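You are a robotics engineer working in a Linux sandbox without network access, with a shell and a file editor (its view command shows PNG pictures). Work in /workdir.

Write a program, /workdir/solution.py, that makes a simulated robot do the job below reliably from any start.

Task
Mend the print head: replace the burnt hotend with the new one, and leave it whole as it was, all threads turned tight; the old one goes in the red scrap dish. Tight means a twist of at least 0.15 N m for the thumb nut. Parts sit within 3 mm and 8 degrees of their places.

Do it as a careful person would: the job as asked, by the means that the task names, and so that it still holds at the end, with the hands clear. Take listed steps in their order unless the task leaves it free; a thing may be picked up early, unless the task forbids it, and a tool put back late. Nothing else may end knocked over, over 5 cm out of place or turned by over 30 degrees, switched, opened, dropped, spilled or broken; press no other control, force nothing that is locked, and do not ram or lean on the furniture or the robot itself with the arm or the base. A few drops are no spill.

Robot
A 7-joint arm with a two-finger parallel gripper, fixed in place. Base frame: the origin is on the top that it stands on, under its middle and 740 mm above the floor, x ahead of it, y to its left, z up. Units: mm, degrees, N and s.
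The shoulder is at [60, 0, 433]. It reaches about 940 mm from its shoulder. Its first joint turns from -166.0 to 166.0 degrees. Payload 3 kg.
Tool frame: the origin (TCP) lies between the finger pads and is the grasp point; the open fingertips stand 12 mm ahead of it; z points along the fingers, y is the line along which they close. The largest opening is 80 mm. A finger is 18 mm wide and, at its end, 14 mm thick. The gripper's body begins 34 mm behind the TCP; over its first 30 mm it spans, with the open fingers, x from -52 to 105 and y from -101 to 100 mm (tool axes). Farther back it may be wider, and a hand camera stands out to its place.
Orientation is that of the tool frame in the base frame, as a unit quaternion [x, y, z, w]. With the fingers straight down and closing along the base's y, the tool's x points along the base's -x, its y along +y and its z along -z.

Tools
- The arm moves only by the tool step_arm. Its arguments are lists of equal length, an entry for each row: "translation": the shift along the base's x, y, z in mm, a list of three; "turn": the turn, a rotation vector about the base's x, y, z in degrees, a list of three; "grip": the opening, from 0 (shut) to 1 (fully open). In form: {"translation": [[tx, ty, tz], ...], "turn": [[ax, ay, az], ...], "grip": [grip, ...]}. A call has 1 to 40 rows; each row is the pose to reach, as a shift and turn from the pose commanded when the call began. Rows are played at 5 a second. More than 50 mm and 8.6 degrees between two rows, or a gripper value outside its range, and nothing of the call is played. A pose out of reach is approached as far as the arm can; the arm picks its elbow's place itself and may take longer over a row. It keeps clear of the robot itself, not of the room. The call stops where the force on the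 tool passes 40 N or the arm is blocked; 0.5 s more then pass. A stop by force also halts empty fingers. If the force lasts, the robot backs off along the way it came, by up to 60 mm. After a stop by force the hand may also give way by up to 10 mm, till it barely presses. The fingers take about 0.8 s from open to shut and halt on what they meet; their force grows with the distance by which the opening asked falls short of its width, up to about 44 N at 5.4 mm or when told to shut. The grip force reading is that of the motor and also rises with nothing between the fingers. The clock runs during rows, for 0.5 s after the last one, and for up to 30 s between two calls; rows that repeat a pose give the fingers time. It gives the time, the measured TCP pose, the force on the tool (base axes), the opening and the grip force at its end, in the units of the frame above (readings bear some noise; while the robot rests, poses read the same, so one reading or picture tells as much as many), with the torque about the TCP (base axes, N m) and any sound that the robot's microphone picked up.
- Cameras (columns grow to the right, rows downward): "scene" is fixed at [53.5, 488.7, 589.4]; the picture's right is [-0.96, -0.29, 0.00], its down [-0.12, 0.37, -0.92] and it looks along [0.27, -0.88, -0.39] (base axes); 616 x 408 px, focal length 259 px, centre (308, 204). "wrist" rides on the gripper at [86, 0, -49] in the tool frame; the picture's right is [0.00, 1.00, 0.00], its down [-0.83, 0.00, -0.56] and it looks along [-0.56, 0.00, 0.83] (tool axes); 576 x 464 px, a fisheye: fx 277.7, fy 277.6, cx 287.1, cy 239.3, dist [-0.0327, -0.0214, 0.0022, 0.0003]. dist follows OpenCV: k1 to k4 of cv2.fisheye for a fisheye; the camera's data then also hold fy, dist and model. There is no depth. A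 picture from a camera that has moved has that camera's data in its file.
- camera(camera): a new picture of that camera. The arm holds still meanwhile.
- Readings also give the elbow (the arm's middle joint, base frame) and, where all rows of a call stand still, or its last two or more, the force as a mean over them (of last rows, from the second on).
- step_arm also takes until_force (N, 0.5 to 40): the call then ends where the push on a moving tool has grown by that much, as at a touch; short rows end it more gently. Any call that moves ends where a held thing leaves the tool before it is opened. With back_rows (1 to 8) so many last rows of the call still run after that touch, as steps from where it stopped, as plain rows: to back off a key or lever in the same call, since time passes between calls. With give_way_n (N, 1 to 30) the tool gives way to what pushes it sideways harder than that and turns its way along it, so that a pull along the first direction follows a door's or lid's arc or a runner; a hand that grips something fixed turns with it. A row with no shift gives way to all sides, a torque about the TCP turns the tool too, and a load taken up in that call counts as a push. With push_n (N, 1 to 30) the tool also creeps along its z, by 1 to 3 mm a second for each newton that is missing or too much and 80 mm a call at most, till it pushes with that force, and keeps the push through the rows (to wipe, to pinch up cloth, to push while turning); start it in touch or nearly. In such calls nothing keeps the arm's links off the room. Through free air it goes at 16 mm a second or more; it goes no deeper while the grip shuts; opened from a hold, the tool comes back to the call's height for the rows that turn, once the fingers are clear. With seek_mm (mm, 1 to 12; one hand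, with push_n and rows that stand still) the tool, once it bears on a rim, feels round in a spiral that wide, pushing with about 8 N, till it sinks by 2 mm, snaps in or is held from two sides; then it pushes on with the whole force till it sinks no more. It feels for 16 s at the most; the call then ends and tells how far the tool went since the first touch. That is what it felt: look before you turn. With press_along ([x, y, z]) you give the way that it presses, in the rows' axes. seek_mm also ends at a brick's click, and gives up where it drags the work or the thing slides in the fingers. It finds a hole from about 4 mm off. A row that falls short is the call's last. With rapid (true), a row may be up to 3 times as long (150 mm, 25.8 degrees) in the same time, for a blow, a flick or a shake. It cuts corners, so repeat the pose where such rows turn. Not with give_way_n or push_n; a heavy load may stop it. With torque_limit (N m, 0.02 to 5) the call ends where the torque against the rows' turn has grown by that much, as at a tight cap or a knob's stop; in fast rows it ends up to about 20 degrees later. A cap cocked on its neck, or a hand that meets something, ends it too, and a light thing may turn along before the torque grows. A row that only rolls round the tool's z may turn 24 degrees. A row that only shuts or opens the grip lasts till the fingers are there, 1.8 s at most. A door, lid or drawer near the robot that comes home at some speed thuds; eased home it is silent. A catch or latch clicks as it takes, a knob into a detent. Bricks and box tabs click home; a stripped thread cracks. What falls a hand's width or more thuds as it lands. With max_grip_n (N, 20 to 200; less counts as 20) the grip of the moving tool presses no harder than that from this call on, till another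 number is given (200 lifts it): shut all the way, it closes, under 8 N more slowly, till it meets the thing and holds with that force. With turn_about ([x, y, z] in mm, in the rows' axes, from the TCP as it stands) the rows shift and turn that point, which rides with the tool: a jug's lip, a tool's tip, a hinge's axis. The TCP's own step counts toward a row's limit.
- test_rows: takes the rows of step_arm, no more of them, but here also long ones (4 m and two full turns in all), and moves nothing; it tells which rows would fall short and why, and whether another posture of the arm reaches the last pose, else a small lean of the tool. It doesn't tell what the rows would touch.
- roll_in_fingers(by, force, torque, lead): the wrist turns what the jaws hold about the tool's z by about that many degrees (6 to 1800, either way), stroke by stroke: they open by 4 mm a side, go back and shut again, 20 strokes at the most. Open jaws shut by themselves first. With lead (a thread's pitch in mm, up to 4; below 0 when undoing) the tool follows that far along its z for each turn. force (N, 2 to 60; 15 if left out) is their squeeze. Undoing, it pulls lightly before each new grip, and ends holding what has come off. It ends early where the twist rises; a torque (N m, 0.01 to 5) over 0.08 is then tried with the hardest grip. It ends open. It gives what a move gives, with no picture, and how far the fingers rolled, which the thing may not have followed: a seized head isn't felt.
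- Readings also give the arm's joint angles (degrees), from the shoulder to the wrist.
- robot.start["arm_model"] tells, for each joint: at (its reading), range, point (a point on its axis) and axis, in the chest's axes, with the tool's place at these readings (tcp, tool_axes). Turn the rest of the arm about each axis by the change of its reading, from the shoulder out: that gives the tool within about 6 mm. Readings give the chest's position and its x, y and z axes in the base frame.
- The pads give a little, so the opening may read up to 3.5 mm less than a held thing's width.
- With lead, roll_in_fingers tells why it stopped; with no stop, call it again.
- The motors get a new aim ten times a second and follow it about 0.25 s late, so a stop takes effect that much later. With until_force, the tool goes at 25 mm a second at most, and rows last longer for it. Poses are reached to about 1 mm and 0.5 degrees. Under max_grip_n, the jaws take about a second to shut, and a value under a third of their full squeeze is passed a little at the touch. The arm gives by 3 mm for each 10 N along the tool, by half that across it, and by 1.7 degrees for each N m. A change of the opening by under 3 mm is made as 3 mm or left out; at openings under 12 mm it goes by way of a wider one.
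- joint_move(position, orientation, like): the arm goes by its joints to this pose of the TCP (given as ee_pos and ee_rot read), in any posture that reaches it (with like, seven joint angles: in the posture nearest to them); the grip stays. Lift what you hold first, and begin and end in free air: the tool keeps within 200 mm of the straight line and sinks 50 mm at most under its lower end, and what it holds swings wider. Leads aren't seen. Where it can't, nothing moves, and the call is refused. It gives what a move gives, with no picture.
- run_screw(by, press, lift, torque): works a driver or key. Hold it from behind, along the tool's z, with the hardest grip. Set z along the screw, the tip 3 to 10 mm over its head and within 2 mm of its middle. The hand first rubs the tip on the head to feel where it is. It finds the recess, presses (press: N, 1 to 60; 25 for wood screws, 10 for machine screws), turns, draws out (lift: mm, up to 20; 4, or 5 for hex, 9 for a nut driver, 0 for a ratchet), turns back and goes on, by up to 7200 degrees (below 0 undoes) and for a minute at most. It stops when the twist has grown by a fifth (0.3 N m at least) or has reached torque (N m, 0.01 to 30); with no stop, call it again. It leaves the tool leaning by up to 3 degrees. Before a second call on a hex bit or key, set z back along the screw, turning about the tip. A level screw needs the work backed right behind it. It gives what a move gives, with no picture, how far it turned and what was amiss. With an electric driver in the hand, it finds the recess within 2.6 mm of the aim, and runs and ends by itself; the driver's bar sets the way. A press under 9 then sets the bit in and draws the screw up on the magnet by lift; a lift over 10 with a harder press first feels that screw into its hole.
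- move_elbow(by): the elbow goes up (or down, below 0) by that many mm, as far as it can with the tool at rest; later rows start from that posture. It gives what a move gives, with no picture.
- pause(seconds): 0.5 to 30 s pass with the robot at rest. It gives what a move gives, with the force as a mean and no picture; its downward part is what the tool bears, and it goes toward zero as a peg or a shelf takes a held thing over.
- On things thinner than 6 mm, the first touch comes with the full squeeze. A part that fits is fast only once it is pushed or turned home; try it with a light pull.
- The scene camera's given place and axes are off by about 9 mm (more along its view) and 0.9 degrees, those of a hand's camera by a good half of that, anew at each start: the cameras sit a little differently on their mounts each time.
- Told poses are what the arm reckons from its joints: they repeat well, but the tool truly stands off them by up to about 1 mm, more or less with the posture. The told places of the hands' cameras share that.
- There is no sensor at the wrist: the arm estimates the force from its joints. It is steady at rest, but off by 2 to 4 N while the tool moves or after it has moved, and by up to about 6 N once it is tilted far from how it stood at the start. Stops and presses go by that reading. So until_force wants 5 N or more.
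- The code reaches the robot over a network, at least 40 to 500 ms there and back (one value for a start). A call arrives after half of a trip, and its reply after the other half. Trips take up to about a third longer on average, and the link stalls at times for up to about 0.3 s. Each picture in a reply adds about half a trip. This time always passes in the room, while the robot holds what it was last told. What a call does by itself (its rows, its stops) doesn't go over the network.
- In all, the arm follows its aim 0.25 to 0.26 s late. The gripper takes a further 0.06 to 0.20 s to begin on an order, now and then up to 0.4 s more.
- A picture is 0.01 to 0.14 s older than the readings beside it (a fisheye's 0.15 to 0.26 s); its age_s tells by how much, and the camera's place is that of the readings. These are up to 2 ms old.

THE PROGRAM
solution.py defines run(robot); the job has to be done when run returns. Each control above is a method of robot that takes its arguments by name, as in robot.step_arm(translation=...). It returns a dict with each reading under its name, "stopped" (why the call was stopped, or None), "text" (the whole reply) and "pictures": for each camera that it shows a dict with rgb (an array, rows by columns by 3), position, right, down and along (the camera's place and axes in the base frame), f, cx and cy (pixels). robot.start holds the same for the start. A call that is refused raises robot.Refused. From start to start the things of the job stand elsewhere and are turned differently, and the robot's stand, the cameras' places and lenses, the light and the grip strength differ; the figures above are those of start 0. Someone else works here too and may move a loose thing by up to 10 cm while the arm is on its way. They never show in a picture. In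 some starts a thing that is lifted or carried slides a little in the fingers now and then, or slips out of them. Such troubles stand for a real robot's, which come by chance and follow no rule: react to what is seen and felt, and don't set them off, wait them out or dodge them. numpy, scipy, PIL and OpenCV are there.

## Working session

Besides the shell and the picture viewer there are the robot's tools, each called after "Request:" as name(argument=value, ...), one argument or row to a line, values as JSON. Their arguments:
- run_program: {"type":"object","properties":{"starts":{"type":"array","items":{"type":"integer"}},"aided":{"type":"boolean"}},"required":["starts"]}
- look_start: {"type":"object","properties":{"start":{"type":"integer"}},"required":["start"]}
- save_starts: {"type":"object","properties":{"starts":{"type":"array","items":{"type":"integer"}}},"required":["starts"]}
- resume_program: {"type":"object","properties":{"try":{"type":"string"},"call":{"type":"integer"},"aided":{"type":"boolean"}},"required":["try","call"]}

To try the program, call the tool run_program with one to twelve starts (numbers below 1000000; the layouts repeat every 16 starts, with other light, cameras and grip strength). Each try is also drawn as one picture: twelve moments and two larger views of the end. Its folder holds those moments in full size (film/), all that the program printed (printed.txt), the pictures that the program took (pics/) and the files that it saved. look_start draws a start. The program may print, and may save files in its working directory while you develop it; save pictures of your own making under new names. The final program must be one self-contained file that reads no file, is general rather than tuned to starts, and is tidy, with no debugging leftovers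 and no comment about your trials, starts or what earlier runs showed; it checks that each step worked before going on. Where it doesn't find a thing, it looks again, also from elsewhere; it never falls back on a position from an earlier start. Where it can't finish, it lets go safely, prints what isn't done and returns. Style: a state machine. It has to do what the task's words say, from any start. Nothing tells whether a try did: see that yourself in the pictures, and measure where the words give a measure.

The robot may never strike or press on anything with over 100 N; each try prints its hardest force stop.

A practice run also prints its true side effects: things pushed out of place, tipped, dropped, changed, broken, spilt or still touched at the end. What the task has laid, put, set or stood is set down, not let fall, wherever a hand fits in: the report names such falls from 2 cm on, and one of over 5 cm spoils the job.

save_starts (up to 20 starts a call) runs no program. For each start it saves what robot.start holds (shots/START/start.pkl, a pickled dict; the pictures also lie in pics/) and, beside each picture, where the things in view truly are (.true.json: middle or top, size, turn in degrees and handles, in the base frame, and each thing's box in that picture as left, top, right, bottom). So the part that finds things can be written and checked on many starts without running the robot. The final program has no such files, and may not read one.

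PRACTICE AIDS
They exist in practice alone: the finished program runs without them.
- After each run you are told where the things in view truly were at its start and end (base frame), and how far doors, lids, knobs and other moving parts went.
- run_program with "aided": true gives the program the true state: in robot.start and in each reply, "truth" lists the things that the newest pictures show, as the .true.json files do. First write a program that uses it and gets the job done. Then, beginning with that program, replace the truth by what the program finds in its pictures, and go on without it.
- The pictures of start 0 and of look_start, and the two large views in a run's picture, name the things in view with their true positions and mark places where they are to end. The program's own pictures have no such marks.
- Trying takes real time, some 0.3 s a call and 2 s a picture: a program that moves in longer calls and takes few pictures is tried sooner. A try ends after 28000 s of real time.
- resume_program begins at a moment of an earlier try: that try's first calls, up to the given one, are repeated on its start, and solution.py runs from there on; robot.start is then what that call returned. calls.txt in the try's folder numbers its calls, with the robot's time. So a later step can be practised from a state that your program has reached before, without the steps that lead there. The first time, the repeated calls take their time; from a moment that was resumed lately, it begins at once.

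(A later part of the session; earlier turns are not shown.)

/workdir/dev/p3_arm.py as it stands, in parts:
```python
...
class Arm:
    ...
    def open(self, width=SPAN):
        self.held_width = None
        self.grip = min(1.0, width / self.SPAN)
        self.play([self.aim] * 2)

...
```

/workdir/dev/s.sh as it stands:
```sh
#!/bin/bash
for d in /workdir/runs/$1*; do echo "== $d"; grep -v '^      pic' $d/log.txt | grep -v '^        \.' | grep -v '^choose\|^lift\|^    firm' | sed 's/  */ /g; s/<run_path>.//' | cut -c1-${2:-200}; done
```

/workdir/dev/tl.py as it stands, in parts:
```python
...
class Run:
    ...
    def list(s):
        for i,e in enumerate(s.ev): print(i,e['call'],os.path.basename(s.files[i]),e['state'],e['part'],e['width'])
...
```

```bash
cd /workdir/dev; sed -n 1,380p p4_job.py
```

```text
# ---------------------------------------------------------------- planning grips

TILTS = range(-49, 50, 7)


def cheapest(options, extra_cost):
    """The best of some (cost, option) pairs, given a further cost that is slow to work out."""
    best, least = None, np.inf
    for cost, option in sorted(options, key=lambda pair: pair[0]):
        if cost >= least:
            break
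        cost += extra_cost(option)
        if cost < least:
            best, least = option, cost
    return best


@dataclass
class Grip:
    """A pose of the tool on a thing, with the thing's width there and the opening beforehand."""

    tool: np.ndarray
    width: float
    opening: float


def grips_on(kind, frame):
    """The ways to take a thing as it lies, as (cost, grip) pairs.

    The usual grip is the cheapest; then come those from which it is most easily stood upright.
    """
    for twin in range(kind.symmetry):
        own = frame @ pose(yaw=360 * twin / kind.symmetry)
        tools = []
        if lean(own) < 25:
            tools.append((0.5 * (twin > 0 and kind.symmetry == 2), own @ kind.grip, kind.width))
        for rank, (point, direction, width) in enumerate(kind.pinches):
            across = own[:3, :3] @ direction
            if abs(across[2]) > 0.45:
                continue
            ahead = (across[2] * across - Z_AXIS) / np.sqrt(1 - across[2] ** 2)
            for side, tilt, back in itertools.product((1, -1), TILTS, (2, 6)):
                tool = pose(*carry(own, point))
                tool[:3, :3] = np.column_stack([np.cross(side * across, ahead), side * across, ahead])
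                tool = tool @ pose(turn=(0, tilt, 0)) @ pose(z=-back)
                askew = 180 - lean(inverse(tool) @ own)
                tools.append((3 + 0.2 * rank + 0.05 * back + askew / 20 + abs(tilt) / 100, tool, width))
        for cost, tool, width in tools:
            yield cost, Grip(tool, width, min(width + 16, Arm.SPAN))
            yield cost + 0.6, Grip(tool, width, width + 8)


def spiral(pitch, count):
    """Level shifts on a triangular grid, the shortest first."""
    shifts = [pitch * np.array([a + b / 2, b * 0.866, 0])
              for a, b in itertools.product(range(-3, 4), repeat=2)]
    return sorted(shifts, key=lambda shift: (round(np.linalg.norm(shift), 2), bearing(shift)))[:count]


# ---------------------------------------------------------------- the job

class State(enum.Enum):
    """The job's states. Each is a method of Job that gives the next state."""

    FIND_HEAD = "find_head"
    MEASURE_HEAD = "measure_head"
    SURVEY = "survey"
    CHOOSE = "choose"
    LOCATE = "locate"
    TAKE_OFF = "take_off"
    PICK_UP = "pick_up"
    LIFT = "lift"
    PARK = "park"
    DISCARD = "discard"
    INSERT = "insert"
    TIGHTEN = "tighten"
    VERIFY = "verify"
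    INSPECT = "inspect"
    RECOVER = "recover"
    GIVE_UP = "give_up"
    END = None


class Place(enum.Enum):
    SEAT = "on its seat"
    TABLE = "on the table"
    ASKEW = "lying on something else"
    HAND = "in the hand"
    UNKNOWN = "not seen in its place"
    DISH = "in the scrap dish"


@dataclass(eq=False)
class Thing:
    """What is known of one thing at present."""

    name: str
    kind: Kind
    place: Place
    frame: np.ndarray = None        # its pose when last seen
    seat: np.ndarray = None         # its pose on the head, as seen from its grip

    @property
    def body(self):
        return self.kind.model, self.frame


class Job:
    """Strips the head down to the hotend, swaps that, and builds the head up again."""

    CRUISE = 130.0          # at this height of the TCP a held part clears the head
    HIGH = 340.0            # at this height the hand clears all that is on the table
    HOVER = 50.0            # from this far back the hand looks at what it is about to take
    NUT_HEIGHT = 92.0       # the TCP turns the nut here, with the fingertips clear of the clamp
    PITCH = 0.8             # of the nut's thread
    PATIENCE = 12           # how often the work on one part may go wrong

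    def __init__(self, robot):
        self.arm = Arm(robot)
        self.old = Thing("burnt hotend", HOTEND_KIND, Place.SEAT)
        self.new = Thing("new hotend", HOTEND_KIND, Place.TABLE)
        self.clamp = Thing("clamp", CLAMP_KIND, Place.SEAT)
        self.nut = Thing("thumb nut", NUT_KIND, Place.SEAT)
        self.duct = Thing("fan duct", DUCT_KIND, Place.SEAT)
        self.dish = Thing("scrap dish", DISH_KIND, Place.TABLE)
        self.stack = [self.new, self.clamp, self.nut, self.duct]
        self.head = self.ground = None
        self.views = []
        self.part = None            # the part in work
        self.purpose = None         # the state in which it is to be put down
        self.hold = None            # its pose in the tool's axes, while it is held
        self.failed = None          # the state that went wrong last
        self.setbacks = collections.Counter()

    def run(self):
        state = State.FIND_HEAD
        while state is not State.END:
            LOG.state(self, state)  # dev
            try:
                state = getattr(self, state.value)()
            except (Trouble, self.arm.robot.Refused) as trouble:
                print(f"{self.part.name if self.part else 'print head'}, {state.value}: {trouble}")
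                self.failed = state
                self.setbacks[self.part] += 1
                state = State.RECOVER if self.setbacks[self.part] < self.PATIENCE else State.GIVE_UP
                state = LOG.trouble(self, state)  # dev

    # -------- getting about

    def bodies(self, without=None):
        """The (model, pose) pairs of all that is known."""
        if self.hold is not None:
            self.part.frame = self.arm.tool @ self.hold
        things = [thing for thing in (self.old, self.dish, *self.stack) if thing is not without
                  and thing.frame is not None and thing.place is not Place.UNKNOWN]
        return [(CARRIAGE, self.head), (UNDERSIDE, self.head)] + [thing.body for thing in things]

    def over_head(self, x, y, z, yaw):
        return self.head @ hand_down(x, y, z, yaw)

    def clearance(self, tool, opening, bodies):
        """The least room round the hand, less what its bulkier parts should keep to spare."""
        gaps = []
        for model, spare in ((finger_model(round(opening)), 0), (PALM, 3)):
            points = carry(tool, model.points)
            gaps += [points[:, 2].min() - spare if spare or points[:, 2].min() < 2 else np.inf,
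                     self.ground.gap(points) - spare - 5]
            gaps += [gap_of_bodies((model, tool), body) - spare for body in bodies]
        return min(gaps)

    def crowding(self, tools, opening, bodies):
        """A cost for the hand's nearness to other things in some poses; inf where it would touch."""
        cost = 0.0
        for tool in tools:
            gap = self.clearance(tool, opening, bodies)
            if gap < 1:
                return np.inf
            cost = max(cost, 0.3 * (6 - gap))
        return cost

    def effort(self, tool):
        """A cost for going to a pose and being there."""
        return self.arm.strain(tool) + abs(self.arm.roll_for(tool) - self.arm.roll_for(self.arm.tool)) / 300

    def go(self, goal):
        """Go up, across and down to a pose; where room is short, turn in front of the head."""
        arm = self.arm
        start, end = lifted_to(arm.aim, self.CRUISE), lifted_to(goal, self.CRUISE)
        stops = [start, end] if max(gap_between(start, end)) > 8 else []
        if stops and self.ground:
            gaps = [self.ground.gap(carry(tool, PALM.corners))
                    for tool in [start] + arm.path(start, end, unwind=True)]
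            if min(gaps) < min(15, gaps[0] - 2, gaps[-1] - 2):
                front = carry(self.head, (0, -60, max(start[2, 3], end[2, 3])))
                stops[1:1] = [shifted(tool, front - tool[:3, 3]) for tool in stops]
        for stop in stops + [goal]:
            if max(gap_between(arm.aim, stop)) < 0.5:
                continue
            if stop[2, 3] < self.CRUISE - 15:
                arm.travel(stop, until_force=15)
            else:
                arm.travel(stop)

    def look_from(self, tool):
        self.go(tool)
        return self.arm.look()

    def viewpoints(self, point, height, without):
        """Poses from which the hand can look at a point, the best first, from various sides."""
        bodies = self.bodies(without)
        targets = point + np.column_stack([25 * ring(8), np.zeros(8)])
        options = []
        for yaw, ahead in itertools.product(range(0, 360, 30), (20, 70)):
            tool = shifted(pose(yaw=yaw) @ hand_down(ahead, 0, height, 0), (*point[:2], 0))
            hidden = behind(targets, carry(tool, self.arm.lens), bodies).mean()
            if self.ground.gap(carry(tool, PALM.corners)) > 15:
                options.append((self.effort(tool) + 4 * hidden + ahead / 300, tool))
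        while options and min(cost for cost, _ in options) < np.inf:
            best = min(options, key=lambda option: option[0])[1]
            yield best
            options = [option for option in options if gap_between(option[1], best)[1] > 70]

    # -------- finding things

    def sight(self, thing, views):
        """Look for a thing in one or two views, and note its pose if it is plainly there."""
        kind, others = thing.kind, self.bodies(thing)
        lying, askew = spot_lying(views, kind, others, thing.frame), None
        if len(views) > 1 and thing is not self.dish:
            askew = spot_askew(views, kind, others)
        elif thing.place is Place.ASKEW:
            askew = fit_near(views, kind, thing.frame, others, LOOSE)
        sighting = likelier(lying, askew)
        LOG.sighting(thing, lying, askew, sighting)  # dev
        if not (sighting and sighting.sure):
            return False
        thing.place = Place.TABLE if sighting is lying else Place.ASKEW
        thing.frame = (sighting.frame if thing.frame is None
                       else kind.twin_nearest(sighting.frame, thing.frame))
        return True

    def search(self, thing):
        """Find a thing: near its last place, and failing that all round the head."""
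        looks = []
        if thing.frame is not None:
            middle = carry(thing.frame, thing.kind.model.middle)
            looks += [(middle, 170 if thing is self.dish else self.CRUISE), (middle, 240)]
        looks += [(carry(self.head, (x, y, 10)), 240) for x, y in (
            (0, 90), (-200, 40), (200, 40), (0, -170), (-220, -170), (220, -170))]
        for point, height in looks:
            views = []
            for tool in itertools.islice(self.viewpoints(point, height, thing), 3 if height < 240 else 2):
                views = views[-1:] + [self.look_from(tool)]
                if (len(views) > 1 or thing.place is not Place.UNKNOWN) and self.sight(thing, views):
                    if self.hold is None:
                        self.ground.add(views[-1], self.bodies())
                    return views[-1]
        raise Trouble(f"the {thing.name} is not to be seen")

    def hold_is_steady(self, view):
        """Note how the part sits in the fingers by now; tells whether that is plainly as before."""
        kind, expected = self.part.kind, view.tool @ self.hold
        sighting = fit_near([view], kind, expected, self.bodies(self.part), SLID)
        LOG.held(self, view, sighting)  # dev
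        if sighting.sure:
            self.hold = inverse(view.tool) @ sighting.frame
        return sighting.sure and max(kind.misfit(sighting.frame, expected)) < 4

    # -------- states: taking stock

    def find_head(self):
        """Look over the table from high up, sweeping outward from where the hand is."""
        arm = self.arm
        arm.move(lifted_to(arm.aim, self.HIGH))
        arm.open()
        first = np.clip(arm.bearing_of(arm.tool), -60, 60)
        for turn in (0, 55, -55, 110, -110):
            if abs(first + turn) > 130:
                continue
            view = self.look_from(
                pose(*arm.shoulder[:2], 0, first + turn) @ hand_down(370, 0, self.HIGH, 0))
            self.head = spot_head(view)
            if self.head is not None:
                return State.MEASURE_HEAD
        raise Trouble("it is not to be seen" if view.brightness > 10 else "the pictures are black")

    def measure_head(self):
        """Fit the head, and the camera's seat on the hand, to pictures from five sides."""
        views = [self.look_from(self.over_head(0, -70, 260, 90))]
        self.head = spot_head(views[0])
        if self.head is None:
            raise Trouble("it is not where it seemed to be")
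        for place in ((0, -10, 180, 90), (15, -5, 118, 20), (0, 10, 118, 90), (-15, -5, 118, 160)):
            views.append(self.look_from(self.over_head(*place)))
        self.head, self.arm.mount, supports = calibrate(views, self.head)
        LOG.head(self, supports)  # dev
        if np.mean(supports) < 0.35:
            raise Trouble("its pictures do not agree with each other")
        for thing in (self.old, self.clamp, self.nut, self.duct):
            thing.frame = self.head @ thing.kind.seat
        self.views, self.ground = views, Ground(self.head[:3, 3])
        return State.SURVEY

    def survey(self):
        """Map the table, and make sure that the dish and the new hotend are there."""
        missing = [thing for thing in (self.dish, self.new)
                   if not any(self.sight(thing, [view]) for view in self.views)]
        for view in self.views:
            self.ground.add(view, self.bodies())
        for thing in missing:
            self.search(thing)
        return State.CHOOSE

    def choose(self):
        """Pick the next part to move: first what is in the way, then the lowest one missing."""
        for self.part in (self.old, *self.stack):
            if self.part.place is Place.UNKNOWN:
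                return State.LOCATE
        missing = [part for part in self.stack if part.place is not Place.SEAT]
        if not missing and self.old.place is Place.DISH:
            self.part = None
            return State.INSPECT
        covering = self.stack[self.stack.index(missing[0]) + 1:] if missing else []
        in_the_way = [part for part in covering if part.place is not Place.TABLE]
        in_the_way.sort(key=lambda part: part.place is Place.ASKEW)
        if in_the_way:
            self.part, self.purpose = in_the_way[-1], State.PARK
        elif self.old.place is not Place.DISH:
            self.part, self.purpose = self.old, State.DISCARD
        else:
            self.part, self.purpose = missing[0], State.INSERT
        offset = inverse(self.head @ self.part.kind.seat) @ self.part.frame
        on_stud = self.part is self.nut and np.hypot(*offset[:2, 3]) < 3 and offset[2, 3] < 8
        return State.TAKE_OFF if self.part.place is Place.SEAT or on_stud else State.PICK_UP

    def locate(self):
        """Find out where a part has got to."""
        self.arm.open()
        if self.part is self.old and shows_scrap(self.search(self.dish), self.dish.frame):
            self.old.place = Place.DISH
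        else:
            self.search(self.part)
        return State.CHOOSE

    # -------- states: taking a part

    def reach_for(self, grip):
        """From the hovering pose, feel the open fingers down to a grip."""
        self.arm.open(grip.opening)
        if self.arm.touches(grip.tool, 9, step=5):
            raise Trouble("the fingers have met something on their way")

    def take_off(self):
        """Take hold of a part on its seat, and note just how it sits."""
        arm, part, kind = self.arm, self.part, self.part.kind
        part.frame = self.head @ kind.seat
        tool = part.frame @ kind.grip
        if part is self.nut:
            tool = lifted_to(tool, self.NUT_HEIGHT)
        self.go(raised(tool, 30))
        self.reach_for(Grip(tool, kind.width, kind.width + 16))
        if part.seat is None and part is not self.old:
            sighting = best_fit([arm.look()], kind, [part.frame], FIRM, self.bodies(part), tool[:3, :3])
            LOG.seat(self, sighting)  # dev
            part.seat = sighting.frame if sighting.sure else part.frame
        if part is self.nut:
            self.unscrew()
        self.hold = inverse(tool) @ part.frame
        arm.shut(kind.width)
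        LOG.gripped(self)  # dev
        return State.LIFT

    def roll_nut(self, turns, height, torque):
        """Turn the nut clockwise, or back, in strokes about the middle of the wrist's range."""
        arm = self.arm
        tool = hand_down(*self.nut.seat[:2, 3], height, 0)
        arm.travel(arm.with_roll(tool, -90 * np.sign(turns)))
        return arm.roll(360 * turns, self.PITCH * np.sign(turns), torque)
```

```bash
cd /workdir/dev; sed -n 380,720p p4_job.py; cat tl.py ed.py ex.py
```

```text
        return arm.roll(360 * turns, self.PITCH * np.sign(turns), torque)

    def unscrew(self):
        for done in range(0, 12, 2):
            if "come off" in self.roll_nut(-2, self.NUT_HEIGHT + min(done, 4) * self.PITCH, 0.6):
                return
        raise Trouble("it does not come off its thread")

    def plan_grip(self):
        part, bodies = self.part, self.bodies(self.part)
        grip = cheapest(
            [(cost + self.effort(grip.tool), grip) for cost, grip in grips_on(part.kind, part.frame)],
            lambda grip: self.crowding([grip.tool @ pose(z=-back) for back in (0, 20, self.HOVER)],
                                       grip.opening, bodies))
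        if grip is None:
            raise Trouble("the fingers have no room to take it")
        return grip

    def pick_up(self):
        """Find a loose part, look at it from close by until it stays put, and grip it."""
        arm, part = self.arm, self.part
        arm.open()
        self.search(part)
        for _ in range(4):
            before = part.frame
            view = self.look_from(self.plan_grip().tool @ pose(z=-self.HOVER))
            if not self.sight(part, [view]):
                self.search(part)
            elif max(part.kind.misfit(before, part.frame)) < 8:
                break
        else:
            raise Trouble("it looks different each time")
        grip = self.plan_grip()
        self.go(grip.tool @ pose(z=-self.HOVER))
        self.reach_for(grip)
        self.hold = inverse(arm.tool) @ part.frame
        arm.shut(grip.width)
        LOG.gripped(self)  # dev
        return State.LIFT

    def lift(self):
        """Draw the part back, slowly till it is free, and take it up."""
        arm = self.arm
        self.part.place = Place.HAND
        arm.move(arm.aim @ pose(z=-20), step=4)
        arm.move(lifted_to(arm.aim, self.CRUISE), step=25)
        return self.purpose

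    # -------- states: putting a part down

    def plan_set_down(self, spots, level, bodies, cost_of):
        """The best pose of the tool for standing the part on one of some (cost, place) spots."""
        kind, opening = self.part.kind, min(self.arm.width + 12, Arm.SPAN)
        options = []
        for tilt, yaw in itertools.product(TILTS, range(0, 360, 15)):
            tool = hand_down(0, 0, 0, bearing(self.head[:3, 0]) + yaw) @ pose(turn=(0, tilt, 0))
            middle = carry(tool @ self.hold, kind.model.middle)
            bottom = carry(tool @ self.hold, kind.model.corners)[:, 2].min()
            tool = shifted(tool, (-middle[0], -middle[1], level - bottom))
            if carry(tool, PALM.corners)[:, 2].min() > level + 4:
                options += [(cost + self.effort(at) + cost_of(at @ self.hold), at)
                            for cost, at in ((cost, shifted(tool, (*xy, 0))) for cost, xy in spots)]

        def crowding(tool):
            body = kind.model, raised(tool @ self.hold, 4)
            if min(gap_of_bodies(body, other) for other in bodies) < 3:
                return np.inf
            return self.crowding([tool, raised(tool, 30)], opening, bodies)

        tool = cheapest(options, crowding)
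        if tool is None:
            raise Trouble("there is no room to put it down")
        return tool

    def set_down(self, tool, leeway):
        """Lower the part till it stands, at most that much higher than planned, and let go."""
        arm = self.arm
        self.go(raised(tool, 30))
        if not arm.touches(raised(tool, -10), 6, step=2) or arm.tool[2, 3] > tool[2, 3] + leeway:
            raise Trouble("it has not come down where it should")
        LOG.down(self, tool)  # dev
        self.let_go()

    def let_go(self):
        arm = self.arm
        self.part.frame, self.part.place, self.hold = arm.tool @ self.hold, Place.UNKNOWN, None
        arm.open(arm.width + 12)
        arm.move(arm.aim @ pose(z=-30), step=10)

    def abandon(self):
        """Lower the part onto whatever is below it, and let go there."""
        self.arm.touches(raised(self.arm.aim, -self.arm.aim[2, 3]), 6, step=4)
        self.let_go()

    def park(self):
        """Stand the part on bare table in front of the head, as upright as the hold allows."""
        arm, kind = self.arm, self.part.kind
        bodies = self.bodies(self.part)
        places = [carry(self.head, (x, y, 0)) for x in range(-200, 201, 40) for y in range(-240, -110, 40)]
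        places = [place for place in places if self.ground.room(place) > 50 and all(
            model.distance(carry(inverse(frame), [place + (0, 0, 10)]))[0] > 55 for model, frame in bodies)]
        places.sort(key=lambda place: np.linalg.norm(place - self.head[:3, 3]))

        def cost_of(frame):
            upright = pose(*frame[:3, 3], bearing(frame[:3, 0]))
            return lean(frame) / 8 + min(arm.strain(upright @ kind.grip), 2) + 0.3 * (
                gap_between(upright, self.head)[1] / 90 if not kind.round else 0)

        while places:
            tool = self.plan_set_down([(i / 10, place[:2]) for i, place in enumerate(places[:6])],
                                      0, bodies, cost_of)
            place = carry(tool @ self.hold, kind.model.middle) * (1, 1, 0)
            view = self.look_from(lifted_to(tool, self.CRUISE))
            hold = self.hold
            self.hold_is_steady(view)
            if not is_bare(view, place, [(kind.model, view.tool @ self.hold)]):
                places = [other for other in places if np.linalg.norm(other - place) > 50]
            elif max(kind.misfit(self.hold, hold)) < 6:
                self.set_down(tool, 30)
                self.part.place = Place.TABLE
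                return State.CHOOSE
        raise Trouble("there is no bare place for it")

    def discard(self):
        """Lay the burnt hotend in the dish, once that is seen from right above."""
        self.search(self.dish)
        for _ in range(4):
            before = self.dish.frame
            spots = [(np.hypot(x, y) / 40, carry(before, (x, y, 0))[:2])
                     for x in (-36, -18, 0, 18, 36) for y in (-22, -11, 0, 11, 22)]
            tool = self.plan_set_down(spots, DISH_FLOOR, self.bodies(self.old),
                                      lambda frame: abs(frame[2, 1]) * 5)
            view = self.look_from(lifted_to(tool, self.CRUISE))
            hold = self.hold
            self.hold_is_steady(view)
            if not self.sight(self.dish, [view]):
                self.search(self.dish)
            elif max(*gap_between(before, self.dish.frame), *gap_between(hold, self.hold)) < 6:
                self.set_down(tool, 14)
                return State.LOCATE
        raise Trouble("the dish looks different each time")

    # -------- states: building up

    def insert(self):
        """Bring the part to its seat. If it sits badly in the fingers, take it anew first."""
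        arm, part, kind = self.arm, self.part, self.part.kind
        seat = self.head @ kind.seat if part.seat is None else part.seat
        usual = inverse(kind.grip)
        self.hold = kind.twin_nearest(self.hold, usual)
        if kind.misfit(self.hold, usual)[1] < 12:
            steady = self.hold_is_steady(self.look_from(raised(seat @ kind.grip, 40)))
            distance, angle = kind.misfit(self.hold, usual)
            if steady and distance < 4 and angle < 6:
                return self.seat_part(seat @ inverse(self.hold))
        raise Trouble("it has to be taken anew")

    def seat_part(self, goal):
        part = self.part
        {self.new: self.seat_hotend, self.clamp: self.seat_clamp,
         self.nut: self.start_nut, self.duct: self.seat_duct}[part](goal)
        LOG.seated(self, goal)  # dev
        if part is self.nut:
            return State.TIGHTEN
        self.let_go()
        return State.VERIFY

    def height_over(self, goal):
        return self.arm.tool[2, 3] - goal[2, 3]

    def lower_past(self, rim, depth, goals):
        """Try the goals in turn till the part sinks past a rim that high over its seat."""
        arm = self.arm
        for goal in goals:
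            arm.settle(raised(goal, rim + 2.5))
            arm.touches(raised(arm.aim, -depth - 4), 7, step=1)
            LOG.tried(self, goal)  # dev
            if self.height_over(goal) < rim - depth / 2:
                return shifted(goal, (arm.tool - goal)[:3, 3] * (1, 1, 0))
        raise Trouble("it does not go in")

    def seat_hotend(self, goal):
        """Feel for the rib with the hotend's neck, centre the neck on it and lower it."""
        arm, along = self.arm, self.head[:3, 1]
        for shift in (0, 2, -2, 4, -4):
            start = shifted(goal, shift * along)
            arm.settle(raised(start, 8))
            arm.move(raised(arm.aim, -4.8), step=1, until_force=15)
            LOG.tried(self, start)  # dev
            if self.height_over(goal) > 4.8:
                continue
            middle, walls = arm.aim, []
            for side in (1, -1, 1):
                arm.move(shifted(middle, 2.5 * side * along), step=0.7)
                walls.append((arm.tool - start)[:3, 3] @ along)
            LOG.walls(self, start, walls)  # dev
            arm.move(shifted(middle, np.mean(walls[1:]) * along), step=1)
            if walls[2] - walls[1] < 2.2:
                arm.touches(raised(arm.aim, -5), 12, step=1)
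                if self.height_over(goal) < 1.5:
                    return
        raise Trouble("its neck does not find the rib")

    def seat_clamp(self, goal):
        """Thread the clamp on the stud, then swing it about that till the pin goes in."""
        goal = self.lower_past(15.3, 3, [shifted(goal, shift) for shift in spiral(1.1, 13)])
        stud = carry(self.head, NUT_KIND.seat[:3, 3])
        goal = self.lower_past(6.6, 3, [nudged(goal, np.array([0, 0, 0, 0, 0, turn]), stud)
                                        for turn in (0, -2, 2, -4, 4)])
        self.arm.touches(raised(goal, -4), 10, step=1)
        if self.height_over(goal) > 1.5:
            raise Trouble("it does not go all the way down")

    def start_nut(self, goal):
        """Press the nut on the stud and turn it a little, till the thread holds a light pull."""
        arm = self.arm
        for shift in spiral(1.2, 13):
            arm.settle(raised(shifted(goal, shift), 10))
            arm.touches(raised(arm.aim, -9), 7, step=1)
            LOG.tried(self, goal)  # dev
            arm.move(raised(arm.tool, -1.5))
            arm.move(nudged(arm.aim, np.array([0, 0, -0.3, 0, 0, -120]), (arm.aim @ self.hold)[:3, 3]))
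            if arm.resists_pull(3.5):
                arm.move(arm.tool)
                return
            arm.move(raised(arm.aim, 5))
        raise Trouble("its thread does not take")

    def seat_duct(self, goal):
        """Lower the duct between its guides and press it till it snaps home."""
        arm = self.arm
        goal = self.lower_past(3.8, 2.4, [shifted(goal, shift) for shift in spiral(0.9, 13)])
        rest = arm.tool
        for depth in (8, 11, 14):
            press = raised(rest, -depth)
            arm.play(arm.path(arm.aim, press, 1.5) + [press])
            LOG.note("press", self.height_over(rest), self.height_over(goal), arm.force)  # dev
            if arm.resists_pull(2.5):
                arm.play(arm.path(arm.aim, press, 1.5) + [press])
                LOG.note("press", self.height_over(rest), self.height_over(goal), arm.force)  # dev
                arm.move(raised(arm.tool, -0.5), step=2)
                return
        raise Trouble("it does not snap home")

    def tighten(self):
        """Run the nut down till the twist rises, and try that a second time."""
        self.nut.frame, self.nut.place, self.hold = self.nut.seat, Place.UNKNOWN, None
        self.arm.open(self.arm.width + 12)
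        tight = 0
        for _ in range(12):
            ended = self.roll_nut(1, self.NUT_HEIGHT + 0.5, 0.3)
            tight = tight + 1 if "rose to the torque" in ended else 0
            if tight == 2:
                return State.VERIFY
        raise Trouble("it does not get tight")

    # -------- states: checking

    def head_views(self):
        self.go(lifted_to(self.arm.aim, self.CRUISE))
        self.arm.open()
        return [self.look_from(self.over_head(*place)) for place in ((0, 10, 118, 90), (15, 0, 118, 10))]

    def check_seat(self, part, views):
        """Measure a part on the head, and note whether it sits right."""
        seat = self.head @ part.kind.seat
        sighting = fit_near(views, part.kind, seat, self.bodies(part), LOOSE)
        distance, angle = part.kind.misfit(sighting.frame, seat)
        LOG.checked(self, part, sighting)  # dev
        if not (sighting.sure and distance < 2.2 and angle < 5):
            part.place = Place.UNKNOWN
            raise Trouble(f"the {part.name} does not sit right")
        part.place, part.frame = Place.SEAT, part.kind.twin_nearest(sighting.frame, seat)

    def verify(self):
        self.check_seat(self.part, self.head_views())
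        return State.CHOOSE

    def inspect(self):
        """See once more that all is in its place, and take the hand away."""
        if not shows_scrap(self.search(self.dish), self.dish.frame):
            self.old.place = Place.UNKNOWN
            raise Trouble("the burnt hotend is not in the dish")
        views = self.head_views()
        for part in (self.clamp, self.nut, self.duct):
            self.check_seat(part, views)
        self.go(self.over_head(0, -90, 240, 90))
        print("Done: the head is whole with the new hotend, and the burnt one is in the dish.")
        return State.END

    # -------- states: when something has gone wrong

    def recover(self):
        """Get clear. A part that is still held is put down; one that is not is looked for."""
        arm = self.arm
        if self.ground is None:
            return State.FIND_HEAD
        if arm.held_width and self.failed not in (State.LIFT, State.RECOVER):
            self.lift()
            return State.DISCARD if self.part is self.old else State.PARK
        if arm.held_width:
            self.abandon()
        elif self.hold is not None:
            part, height = self.part, min(arm.tool[2, 3], 40)
            self.let_go()
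            part.frame = raised(part.frame, height - part.frame[2, 3])
            LOG.dropped(self)  # dev
        else:
            arm.move(arm.aim @ pose(z=-30), step=10)
        return State.CHOOSE

    def give_up(self):
        """Put down what is held, take the hand away, and say what is left undone."""
        arm = self.arm
        for step in (self.lift, self.park, self.abandon):
            with contextlib.suppress(Trouble, arm.robot.Refused):
                if arm.held_width:
                    step()
        with contextlib.suppress(Trouble, arm.robot.Refused):
            if not arm.held_width:
                arm.open(arm.width + 12)
            arm.move(lifted_to(arm.aim, 240))
        for thing in (self.old, *self.stack):
            if thing.place is not (Place.DISH if thing is self.old else Place.SEAT):
                print(f"Not done: the {thing.name} is {thing.place.value}.")
        return State.END


def run(robot):
    Job(robot).run()
import sys,glob,pickle,re,time
sys.path.insert(0,'/workdir/dev')
exec(''.join(open(f'/workdir/dev/{f}').read() for f in sorted(glob.glob('p[1234]_*.py',root_dir='/workdir/dev'))))
exec(open('/workdir/dev/log.py').read()); LOG.out=lambda *a:None
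from vw import load,save,grid
np.set_printoptions(precision=2,suppress=True,linewidth=200)
def mk(p,mount=np.eye(4),w=None):
    t=np.eye(4); t[:3,:3]=Rotation.from_quat(p['ee_rot']).as_matrix(); t[:3,3]=p['ee_pos']
    return View(p,t,w or p.get('width') or 80,mount)
def sdir(s): return f'/workdir/runs/{"009" if s<8 else "010"}_start{s}'
def true(p,n):
    for k in p['truth']:
        if k['name']==n: return k
def rel(f,t):
    d=inverse(f)@t; return np.round(np.r_[d[:3,3],turn_between(np.eye(4),d)],2)
def overlay(v,bodies,c=None,half=90,s=4,extra=()):
    c=v.project(carry(bodies[0][1],bodies[0][0].middle) if c is None else c)
    M=np.array([[s,0,(half-c[0])*s],[0,s,(half-c[1])*s]]); im=cv2.warpAffine(v.lens['rgb'],M,(2*half*s,2*half*s),flags=cv2.INTER_CUBIC)
    im=(255*(im/255.)**.7).astype(np.uint8)
    P=match_edges(v,list(bodies),list(extra),2)[0]
    for a,b in (v.project(P)-c+half)*s: cv2.circle(im,(int(round(a)),int(round(b))),1,(0,255,0),-1)
    return im
import os
KINDS={'burnt hotend':HOTEND_KIND,'new hotend':HOTEND_KIND,'clamp':CLAMP_KIND,'thumb nut':NUT_KIND,'fan duct':DUCT_KIND,'scrap dish':DISH_KIND}
class Run:
    def __init__(s,name):
        s.d=glob.glob(f'/workdir/runs/{name}*')[0] if not os.path.isdir(f'/workdir/runs/{name}') else f'/workdir/runs/{name}'; s.ev=load(s.d+'/events.pkl')
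        s.files=sorted(glob.glob(s.d+'/pics/*_wrist.png'),key=lambda f:int(os.path.basename(f).split('_')[0]))[-len(s.ev):]
    def view(s,i):
        e=s.ev[i]; return View(dict(e['lens'],rgb=cv2.imread(s.files[i])[...,::-1].copy()),e['tool'],e['width'],e['mount'])
    def bodies(s,i,without=None):
        e=s.ev[i]; return [(CARRIAGE,e['head']),(UNDERSIDE,e['head'])]+[(KINDS[n].model,t[0]) for n,t in e['things'].items() if n!=without and t[0] is not None]
    def list(s):
        for i,e in enumerate(s.ev): print(i,e['call'],os.path.basename(s.files[i]),e['state'],e['part'],e['width'])
class Fake:
    start=load(glob.glob('/workdir/shots/*/start.pkl')[0])
    class Refused(Exception): pass
def job_at(r,i):
    LOG.call=lambda *a:None
    j=Job(Fake); e=r.ev[i]; j.head=e['head']; j.arm.tool=j.arm.aim=e['tool']; j.arm.width=e['width']; j.hold=e['hold']; j.arm.mount=e['mount']
    for t in (j.old,j.dish,*j.stack):
        t.frame,p,t.seat=e['things'][t.name]; t.place=Place[p]
        if t.name==e['part']: j.part=t
    j.ground=Ground(j.head[:3,3])
    for k,q in enumerate(r.ev[:i+1]):
        if q['state']=='measure_head':
            v=r.view(k); v.frame=v.told@e['mount']; j.ground.add(v,r.bodies(min(m for m,z in enumerate(r.ev) if z['state']=='take_off')))
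    LOG.job=j
    return j
class Ed:
    def __init__(s,f): s.f='/workdir/dev/'+f; s.s=open(s.f).read()
    def rep(s,a,b):
        assert s.s.count(a)==1,(s.s.count(a),a); s.s=s.s.replace(a,b); s.save()
    def span(s,a,b,new):
        i=s.s.index(a); assert s.s.count(a)==1,a; j=s.s.index(b,i+1); s.s=s.s[:i]+new+s.s[j:]; s.save()
    def save(s): open(s.f,'w').write(s.s)
import sys,glob
src=''.join(open(f).read() for f in sorted(glob.glob('/workdir/dev/p[1-9]_*.py')))+open('/workdir/dev/log.py').read()+open(sys.argv[1]).read()
compile(src,'solution.py','exec'); open('/workdir/solution.py','w').write(src)
```

```bash
cd /workdir/dev; ./s.sh 028_start4 170 | head -230
```

```text
== /workdir/runs/028_start4
find_head call 0 t 0.0
measure_head call 4 t 4.1
 head [216.9 632.36 0. -0. -0. 45.06] mount [ 0.01 -1.73 10.21 -0.31 0.39 0.35] [0.69 0.72 0.58 0.73 0.58]
survey call 19 t 22.3
 sight scrap dish [161.72 -22.31 -0.18 0. 0. 11.88] 0.41 0.95 
 sight new hotend NONE
 sight new hotend [ -0.18 68.66 0.01 0. 0. -17.39] 0.55 0.71 
take_off fan duct call 19 t 22.3
 seat fan duct [-0.39 -0.09 -0.54 0.24 -0.01 0.19] 0.52 0.74 
 gripped fan duct [-0.6 0.64 -0.2 -0.3 0.12 0.02] 40.8 [-0.3 -4.3 1. ]
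park fan duct call 28 t 40.8
 held fan duct [ 0.77 -0.56 -0.15 0.42 -0.02 -0.16] vs usual [ 0.77 -0.56 -0.15 0.42 -0.02 -0.16] 0.58 0.83 
 down [ 1.17 -119.71 -0.36 0.23 0.14 -0.14]
take_off thumb nut call 34 t 54.0
 seat thumb nut [-0.03 0.02 -0.02 0.23 0. -0.01] 0.7 0.88 
 gripped thumb nut [ -0.67 -0.69 9.2 0.3 0.12 156.86] 22.7 [ 0.6 -1.5 -1.5]
park thumb nut call 54 t 252.3
TROUBLE Trouble: it has slipped out of the fingers
recover thumb nut call 55 t 257.0
 dropped at [ -70.4 -106.44 39.99 0.05 -0.11 14.78]
locate thumb nut call 57 t 259.5
 sight thumb nut [ -40.63 -125.83 -1.69 0.02 -0. -24.11] 0.67 0.86 | askew [ -40.56 -126.2 19.84 -174.03 35.31 1.17] 0.52 0.87 
take_off clamp call 62 t 265.4
 seat clamp [-0.05 -0.19 -0.67 0.05 -0.27 0.12] 0.7 0.63 
 gripped clamp [ 0.01 -0.02 0.4 -0.04 -0.11 -0.14] 15.4 [-0.7 -0.5 0.7]
park clamp call 70 t 283.2
 held clamp [-0.23 -0.71 -2.8 0.15 -0.01 -0.27] vs usual [-0.23 -0.71 -2.8 0.15 -0.01 -0.27] 0.81 0.98 
 down [-119.86 -121.04 -0.71 0.26 -0.02 29.56]
take_off burnt hotend call 76 t 296.5
 gripped burnt hotend [ 0.36 0.11 0.3 -0.06 -0.15 0.17] 20.8 [-0.7 -1.6 -0.6]
discard burnt hotend call 84 t 311.6
 sight scrap dish [163.41 -22.77 0.23 0.01 0. 11.83] 0.37 0.95 
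 held burnt hotend [ 0.19 0.72 -0.72 0.01 0.07 0.32] vs usual [ 0.19 0.72 -0.72 0.01 0.07 0.32] 0.62 0.64 
 sight scrap dish [162.71 -23.98 -0.22 0. 0. 11.35] 0.45 0.96 
 down [146.56 -24.7 5.53 6.96 0.07 0.36]
locate burnt hotend call 92 t 328.6
 sight scrap dish [163.33 -23.22 0.28 0.01 0. 11.48] 0.44 0.95 
pick_up new hotend call 96 t 333.1
 sight new hotend [ 15.15 86.4 -0.25 0. 0. -110.45] 0.61 0.91 
 sight new hotend [ 15.72 86.34 -0.17 0. 0.01 -110.75] 0.5 0.78 
 gripped new hotend [-0.09 0.04 0. -0. -0. -0. ] 67.2 [ 1.1 -0.6 0.6]
insert new hotend call 110 t 361.7
TROUBLE Trouble: it has to be taken anew
recover new hotend call 110 t 361.7
park new hotend call 112 t 364.4
 held new hotend [-0.15 0.75 -0.23 0.18 0. 0.01] vs usual [ -0.01 5.91 -1.01 11.1 10.8 -89.32] 0.66 0.73 
 down [ 79.94 -160.29 0.08 0.39 -0.13 -59.87]
pick_up new hotend call 118 t 379.1
 sight new hotend [ 80.04 -160.09 -0.15 0.01 0. -59.66] 0.66 0.76 
 sight new hotend [ 79.74 -160.78 -0.27 0. 0. -59.91] 0.78 0.79 
 gripped new hotend [-0. 0. -0.1 -0. -0. 0. ] 20.5 [ 0.4 -1.9 0.2]
insert new hotend call 131 t 401.8
 held new hotend [ 0.47 0.39 -0.45 0.02 0.01 0.05] vs usual [ 0.63 0.35 -0.31 0.04 -0.15 -0.01] 0.68 0.61 
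 tried [ 0. 0. -0. -0.] -> [-0.29 -0.23 3.19 0.01] [ 0.4 -0.5 -1.5]
 walls [ 1.25 -0.09 1.04] [-0.32 1.03 3.09 -0.02 0.32 0.01]
 seated new hotend [-0.08 -0.02 -1.11 0.02 0.21 0.01] from goal [-0.08 -0.02 -1.11 0.02 0.21 0.01] [ 1.1 -0.5 0.3]
verify new hotend call 146 t 426.2
 checked new hotend [-0.21 -0.75 0.02 -0.19 0.01 -0.01] 0.62 0.89 
pick_up clamp call 154 t 434.9
 sight clamp [-119.95 -121.01 -0.44 0. -0. 29.82] 0.63 0.93 
 sight clamp [-120.08 -121.11 -0.41 0.01 -0.01 29.83] 0.73 0.97 
 gripped clamp [ 0. 0. 0.1 0. -0. -0. ] 15.4 [ 1.9 -1.1 -0.5]
insert clamp call 166 t 455.7
 held clamp [-0.19 -0.33 -0.18 -0. -0.22 -0.04] vs usual [-0.64 -0.43 0.12 0.09 -0.29 -0.03] 0.7 0.96 
 tried [-0.05 -0.19 -0.67 0.12] -> [-0.2 -0.04 9.83 0.04] [ 0.5 -0.1 -0.8]
 tried [-0.16 0.04 -0.67 0.12] -> [-0.2 -0.18 1.83 0.04] [ 1.2 -0.8 -0.7]
 seated clamp [ 0.23 0.1 -0.27 -0.22 -0.16 0.04] from goal [ 0.27 0.29 0.4 -0.28 0.11 -0.08] [ 0.2 0. -0.5]
verify clamp call 176 t 471.1
 checked clamp [ 0.42 0.39 -0.34 0.1 0.17 0.4 ] 0.75 0.87 
pick_up thumb nut call 185 t 482.6
 sight thumb nut [ -40.43 -126.52 -0.33 0.01 0. -65.28] 0.66 0.88 
 sight thumb nut [ -41.41 -126.54 -1.27 0.01 0. 21.37] 0.68 0.93 
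 gripped thumb nut [ 0. 0. 0. 0. 0. -0.] 23.5 [ 1.8 -0.4 0.5]
insert thumb nut call 198 t 503.9
 held thumb nut [ 0.18 0.06 -0.18 0.28 0.05 0.02] vs usual [ 0.57 0.07 -0.54 0.31 -0.1 -0.14] 0.7 0.89 
 tried [-0.03 0.02 -0.02 -0.01] -> [-0.02 -0.23 1.56 -0.02] [ 1.1 -0.3 -1.7]
 pull 4.0 [ 1.8 -0.6 -0.2]
 tried [-0.03 0.02 -0.02 -0.01] -> [-0.72 -0.51 1.96 0.24] [2.9 2. 0.2]
 pull 3.8 [ 0.3 -0.3 -2. ]
 tried [-0.03 0.02 -0.02 -0.01] -> [-0.22 -0.99 1.26 0.03] [ 1.7 -0.2 0. ]
 pull 2.4 [-3.6 -1.2 -2.8]
 tried [-0.03 0.02 -0.02 -0.01] -> [ 0.72 -1.01 1.56 -0.23] [ 1.1 0.2 -0.3]
 pull 3.2 [-2.6 -2. -1.7]
 tried [-0.03 0.02 -0.02 -0.01] -> [0.77 0.52 4.36 0.03] [ 1.3 -0.5 0.6]
 pull 3.6 [ 1.1 -0.9 -1.6]
 tried [-0.03 0.02 -0.02 -0.01] -> [0.08 1.16 3.96 0.24] [ 1.6 -1.9 -0.3]
 pull 2.0 [ 2.1 -3.8 -2. ]
 tried [-0.03 0.02 -0.02 -0.01] -> [-0.31 0.89 0.66 -0.23] [ 1.9 0. -0.1]
 pull 2.0 [ 2.8 -3.3 -1.6]
 tried [-0.03 0.02 -0.02 -0.01] -> [-1.26 1.25 4.66 -0.23] [ 1.1 -0.8 0.2]
 pull 3.4 [ 1.3 -0.3 -1.1]
 tried [-0.03 0.02 -0.02 -0.01] -> [-0.78 -1.14 4.77 0.13] [ 0.9 -2. 1.3]
 pull 3.3 [ 0.5 -1.1 -0.8]
 tried [-0.03 0.02 -0.02 -0.01] -> [ 1.09 -2.02 4.76 0.13] [ 0.1 -1.4 0.5]
 pull 3.0 [ 0.6 -0.7 0.7]
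 tried [-0.03 0.02 -0.02 -0.01] -> [ 2.2 -0.28 4.67 -0.38] [ 0.7 -1.2 0.6]
 pull 3.3 [ 0.6 -0.5 -0.5]
 tried [-0.03 0.02 -0.02 -0.01] -> [ 1.63 1.6 4.57 -0.23] [ 0.9 -0.4 0.9]
 pull 2.9 [ 0.7 -1.6 -0.2]
 tried [-0.03 0.02 -0.02 -0.01] -> [-0.06 2.37 4.37 0.13] [ 1. -2. 5.5]
 pull 2.9 [ 0.7 -0.5 -1.4]
TROUBLE Trouble: its thread does not take
recover thumb nut call 286 t 694.6
park thumb nut call 288 t 697.5
 held thumb nut [ -0.26 -1.3 -0.01 -1.87 0.24 -10.99] vs usual [ 0.31 -1.22 -0.55 -1.55 0.17 -11.13] 0.63 0.94 
 down [ -80.72 -121.11 -1.26 -1.42 0.79 -56.27]
pick_up thumb nut call 294 t 712.0
 sight thumb nut [ -79.51 -120.3 -0.63 0.01 0.01 -57.1 ] 0.73 0.93 
 sight thumb nut [ -79.18 -120.04 18.98 89.16 156.37 0.01] 0.58 0.96 
 sight thumb nut [ -80.39 -120.4 -1.26 0.01 0.01 -13.62] 0.61 0.95 
 sight thumb nut [ -80.17 -120.36 -1.48 -0. 0.01 -14.14] 0.68 0.96 
 gripped thumb nut [ 0.09 -0.05 0.1 -0. 0. -0. ] 23.5 [1.3 0. 0.7]
insert thumb nut call 310 t 738.9
 held thumb nut [ 0.33 -0.3 -0.24 0.31 0.05 -0.02] vs usual [ 0.45 -0.69 -0.3 0.31 -0.11 0.19] 0.69 0.89 
 tried [-0.03 0.02 -0.02 -0.01] -> [ 0.17 -0.27 1.5 -0.26] [ 0.8 -1.1 0.4]
 pull 3.1 [-2. -2. -3.6]
 tried [-0.03 0.02 -0.02 -0.01] -> [-0.84 -0.6 0.9 -0.15] [ 0.2 -1.4 0. ]
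 pull 3.3 [-0.4 -1.5 -1.4]
 tried [-0.03 0.02 -0.02 -0.01] -> [-0.44 -0.95 0.6 0.21] [ 1.4 -0.3 -0.8]
 pull 2.4 [-2.1 -2. -3. ]
 tried [-0.03 0.02 -0.02 -0.01] -> [ 0.67 -0.72 6.1 0.1 ] [ 0.9 -1.1 -0.2]
 pull 3.6 [ 1. -1.4 -1.2]
 tried [-0.03 0.02 -0.02 -0.01] -> [ 0.93 0.3 8. -0.15] [ 0.2 -2.2 -0.1]
 pull 2.1 [-1.8 -4.2 -1. ]
 tried [-0.03 0.02 -0.02 -0.01] -> [ 1.04 1.48 8.3 -0.05] [ 0.3 0. -0.8]
 pull 3.2 [ 0.7 -1.6 -1.8]
 tried [-0.03 0.02 -0.02 -0.01] -> [-0.84 0.96 10.2 0.21] [0.3 0.1 0.1]
 pull 3.7 [ 0.7 -1.2 -1.9]
 tried [-0.03 0.02 -0.02 -0.01] -> [-2.1 0.97 10.49 0.1 ] [ 1.4 -0.8 1.2]
 pull 3.6 [ 1.4 -1.3 -2.1]
 tried [-0.03 0.02 -0.02 -0.01] -> [-0.61 -0.76 4.5 0.1 ] [0.2 0.5 4.3]
 pull 2.2 [-0.2 1.4 -2.1]
 tried [-0.03 0.02 -0.02 -0.01] -> [ 0.66 -1.71 10.1 -0.05] [ 0.7 -0.9 -0.6]
 pull 3.3 [ 0.4 -0.8 -0.9]
 tried [-0.03 0.02 -0.02 -0.01] -> [ 2.15 -0.79 10.3 0.32] [ 1.4 -0.9 0. ]
 pull 3.3 [ 0.5 -1.9 -1. ]
 tried [-0.03 0.02 -0.02 -0.01] -> [ 1.74 1.74 10.2 0.1 ] [ 0.5 -0.8 0.6]
 pull 3.2 [ 0.7 -2.1 -1.8]
 tried [-0.03 0.02 -0.02 -0.01] -> [-0.2 2.95 10. -0.15] [ 1.1 -1. 0.2]
 pull 0.9 [ 3.1 -4.1 -2.8]
 seated thumb nut [ -0.45 -0.51 8.9 0.13 -0.52 -120.62] from goal [ -0.42 -0.49 8.91 -0. -0.76 -120.6 ] [-0.1 -0.3 0. ]
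tighten thumb nut call 411 t 933.6
TROUBLE Trouble: it does not get tight
recover thumb nut call 448 t 1246.0
locate thumb nut call 449 t 1247.6
 sight thumb nut [ 34.01 325.3 12.73 88.53 22.91 30.54] 0.74 0.8 | askew [ 19.84 23.65 87.82 172.11 52.3 0.54] 0.58 0.92 
pick_up thumb nut call 455 t 1255.6
 sight thumb nut [ 56.23 229.91 12.69 50.73 -96.47 -100.53] 0.64 0.74 
TROUBLE Trouble: the fingers have no room to take it
recover thumb nut call 458 t 1264.2
pick_up thumb nut call 459 t 1267.1
 sight thumb nut [ 56.27 243.25 12.68 83.36 -40.15 -40.16] 0.58 0.71 
TROUBLE Trouble: the fingers have no room to take it
recover thumb nut call 462 t 1269.0
pick_up thumb nut call 463 t 1271.8
 sight thumb nut [ 56.13 243.28 12.66 85.68 -36.08 -43.41] 0.65 0.75 
TROUBLE Trouble: the fingers have no room to take it
recover thumb nut call 466 t 1273.8
pick_up thumb nut call 467 t 1276.9
 sight thumb nut [ 48.75 236.96 -0.01 0.01 0. -45.38] 0.63 0.71 
TROUBLE Trouble: the fingers have no room to take it
recover thumb nut call 470 t 1278.9
pick_up thumb nut call 471 t 1281.6
 sight thumb nut [ 47.58 236.58 0. 0. 0. -90.62] 0.6 0.69 
TROUBLE Trouble: the fingers have no room to take it
recover thumb nut call 474 t 1283.6
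pick_up thumb nut call 475 t 1286.5
 sight thumb nut [ 57.53 240.4 12.7 76.04 -57.52 -57.52] 0.64 0.74 
TROUBLE Trouble: the fingers have no room to take it
recover thumb nut call 478 t 1288.5
pick_up thumb nut call 479 t 1291.5
 sight thumb nut [ 58.83 240.35 12.7 75.71 -58.16 -58.16] 0.64 0.75 
TROUBLE Trouble: the fingers have no room to take it
recover thumb nut call 482 t 1293.5
pick_up thumb nut call 483 t 1296.5
 sight thumb nut [ 56.18 244.17 12.68 83.71 -39.08 -39.08] 0.63 0.73 
TROUBLE Trouble: the fingers have no room to take it
recover thumb nut call 486 t 1298.4
pick_up thumb nut call 487 t 1301.2
 sight thumb nut [ 57.7 239.83 12.7 77.14 -55.31 -55.31] 0.62 0.78 
TROUBLE Trouble: the fingers have no room to take it
give_up thumb nut call 490 t 1303.1
```

```bash
cd /workdir/dev; cat > /tmp/a.py <<'E'
exec(open('/workdir/dev/tl.py').read())
r=Run('028_start4'); r.list()
E
python /tmp/a.py | head -60; cat vw.py
```

```text
0 4 004_wrist.png find_head None 79.9
1 6 007_wrist.png measure_head None 79.9
2 8 009_wrist.png measure_head None 79.9
3 11 013_wrist.png measure_head None 79.9
4 15 017_wrist.png measure_head None 79.9
5 19 022_wrist.png measure_head None 79.9
6 25 030_wrist.png take_off fan duct 57.0
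7 30 036_wrist.png park fan duct 41.0
8 40 049_wrist.png take_off thumb nut 40.0
9 60 075_wrist.png locate thumb nut 79.9
10 62 077_wrist.png locate thumb nut 79.9
11 67 083_wrist.png take_off clamp 31.6
12 72 088_wrist.png park clamp 15.4
13 86 104_wrist.png discard burnt hotend 20.8
14 88 106_wrist.png discard burnt hotend 20.8
15 96 115_wrist.png locate burnt hotend 79.9
16 99 118_wrist.png pick_up new hotend 79.9
17 104 124_wrist.png pick_up new hotend 79.9
18 114 135_wrist.png park new hotend 67.2
19 122 144_wrist.png pick_up new hotend 79.1
20 125 147_wrist.png pick_up new hotend 79.1
21 134 157_wrist.png insert new hotend 20.5
22 150 174_wrist.png verify new hotend 79.9
23 154 178_wrist.png verify new hotend 79.9
24 158 182_wrist.png pick_up clamp 79.9
25 161 185_wrist.png pick_up clamp 79.9
26 169 194_wrist.png insert clamp 15.4
27 181 207_wrist.png verify clamp 79.9
28 185 211_wrist.png verify clamp 79.9
29 189 215_wrist.png pick_up thumb nut 79.9
30 192 218_wrist.png pick_up thumb nut 79.9
31 201 228_wrist.png insert thumb nut 23.5
32 290 323_wrist.png park thumb nut 23.0
33 298 331_wrist.png pick_up thumb nut 79.9
34 301 334_wrist.png pick_up thumb nut 79.9
35 303 336_wrist.png pick_up thumb nut 79.9
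36 305 338_wrist.png pick_up thumb nut 79.9
37 313 347_wrist.png insert thumb nut 23.5
38 453 496_wrist.png locate thumb nut 79.9
39 455 498_wrist.png locate thumb nut 79.9
40 458 501_wrist.png pick_up thumb nut 79.9
41 462 505_wrist.png pick_up thumb nut 79.9
42 466 509_wrist.png pick_up thumb nut 79.9
43 470 513_wrist.png pick_up thumb nut 79.9
44 474 517_wrist.png pick_up thumb nut 79.9
45 478 522_wrist.png pick_up thumb nut 79.9
46 482 526_wrist.png pick_up thumb nut 79.9
47 486 530_wrist.png pick_up thumb nut 79.9
48 490 534_wrist.png pick_up thumb nut 79.9
import numpy as np, cv2, pickle, sys
def proj(pic,P):
    P=np.asarray(P,float)-pic['position']
    x=P@pic['right']; y=P@pic['down']; z=P@pic['along']
    if pic.get('model')=='fisheye':
        r=np.hypot(x,y); th=np.arctan2(r,z); k=pic['dist']; t2=th*th
        td=th*(1+t2*(k[0]+t2*(k[1]+t2*(k[2]+t2*k[3]))))/np.maximum(r,1e-9)
        return np.stack([pic['cx']+pic['f']*x*td,pic['cy']+pic['fy']*y*td],-1)
    return np.stack([pic['cx']+pic['f']*x/z,pic['cy']+pic['f']*y/z],-1)
def plane(pic,o,ex,ey,w,h,s):
    u,v=np.meshgrid((np.arange(int(w*s))+.5)/s-w/2,h/2-(np.arange(int(h*s))+.5)/s)
    P=np.array(o,float)+u[...,None]*np.array(ex)+v[...,None]*np.array(ey)
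    m=proj(pic,P).astype(np.float32)
    return cv2.remap(pic['rgb'],m[...,0],m[...,1],cv2.INTER_CUBIC)
def zoom(pic,P,half=110,s=4,gamma=1):
    u,v=proj(pic,P)
    M=np.array([[s,0,(half-u)*s],[0,s,(half-v)*s]])
    im=cv2.warpAffine(pic['rgb'],M,(2*half*s,2*half*s),flags=cv2.INTER_CUBIC)
    return (255*(im/255.)**gamma).astype(np.uint8)
def load(f): return pickle.load(open(f,'rb'))
def save(n,im): cv2.imwrite(f'/workdir/view/{n}.png',np.ascontiguousarray(im[...,::-1]))
def grid(ims,c):
    ims=list(ims)
    while len(ims)%c: ims.append(ims[0]*0)
    return np.vstack([np.hstack(ims[i:i+c]) for i in range(0,len(ims),c)])
```

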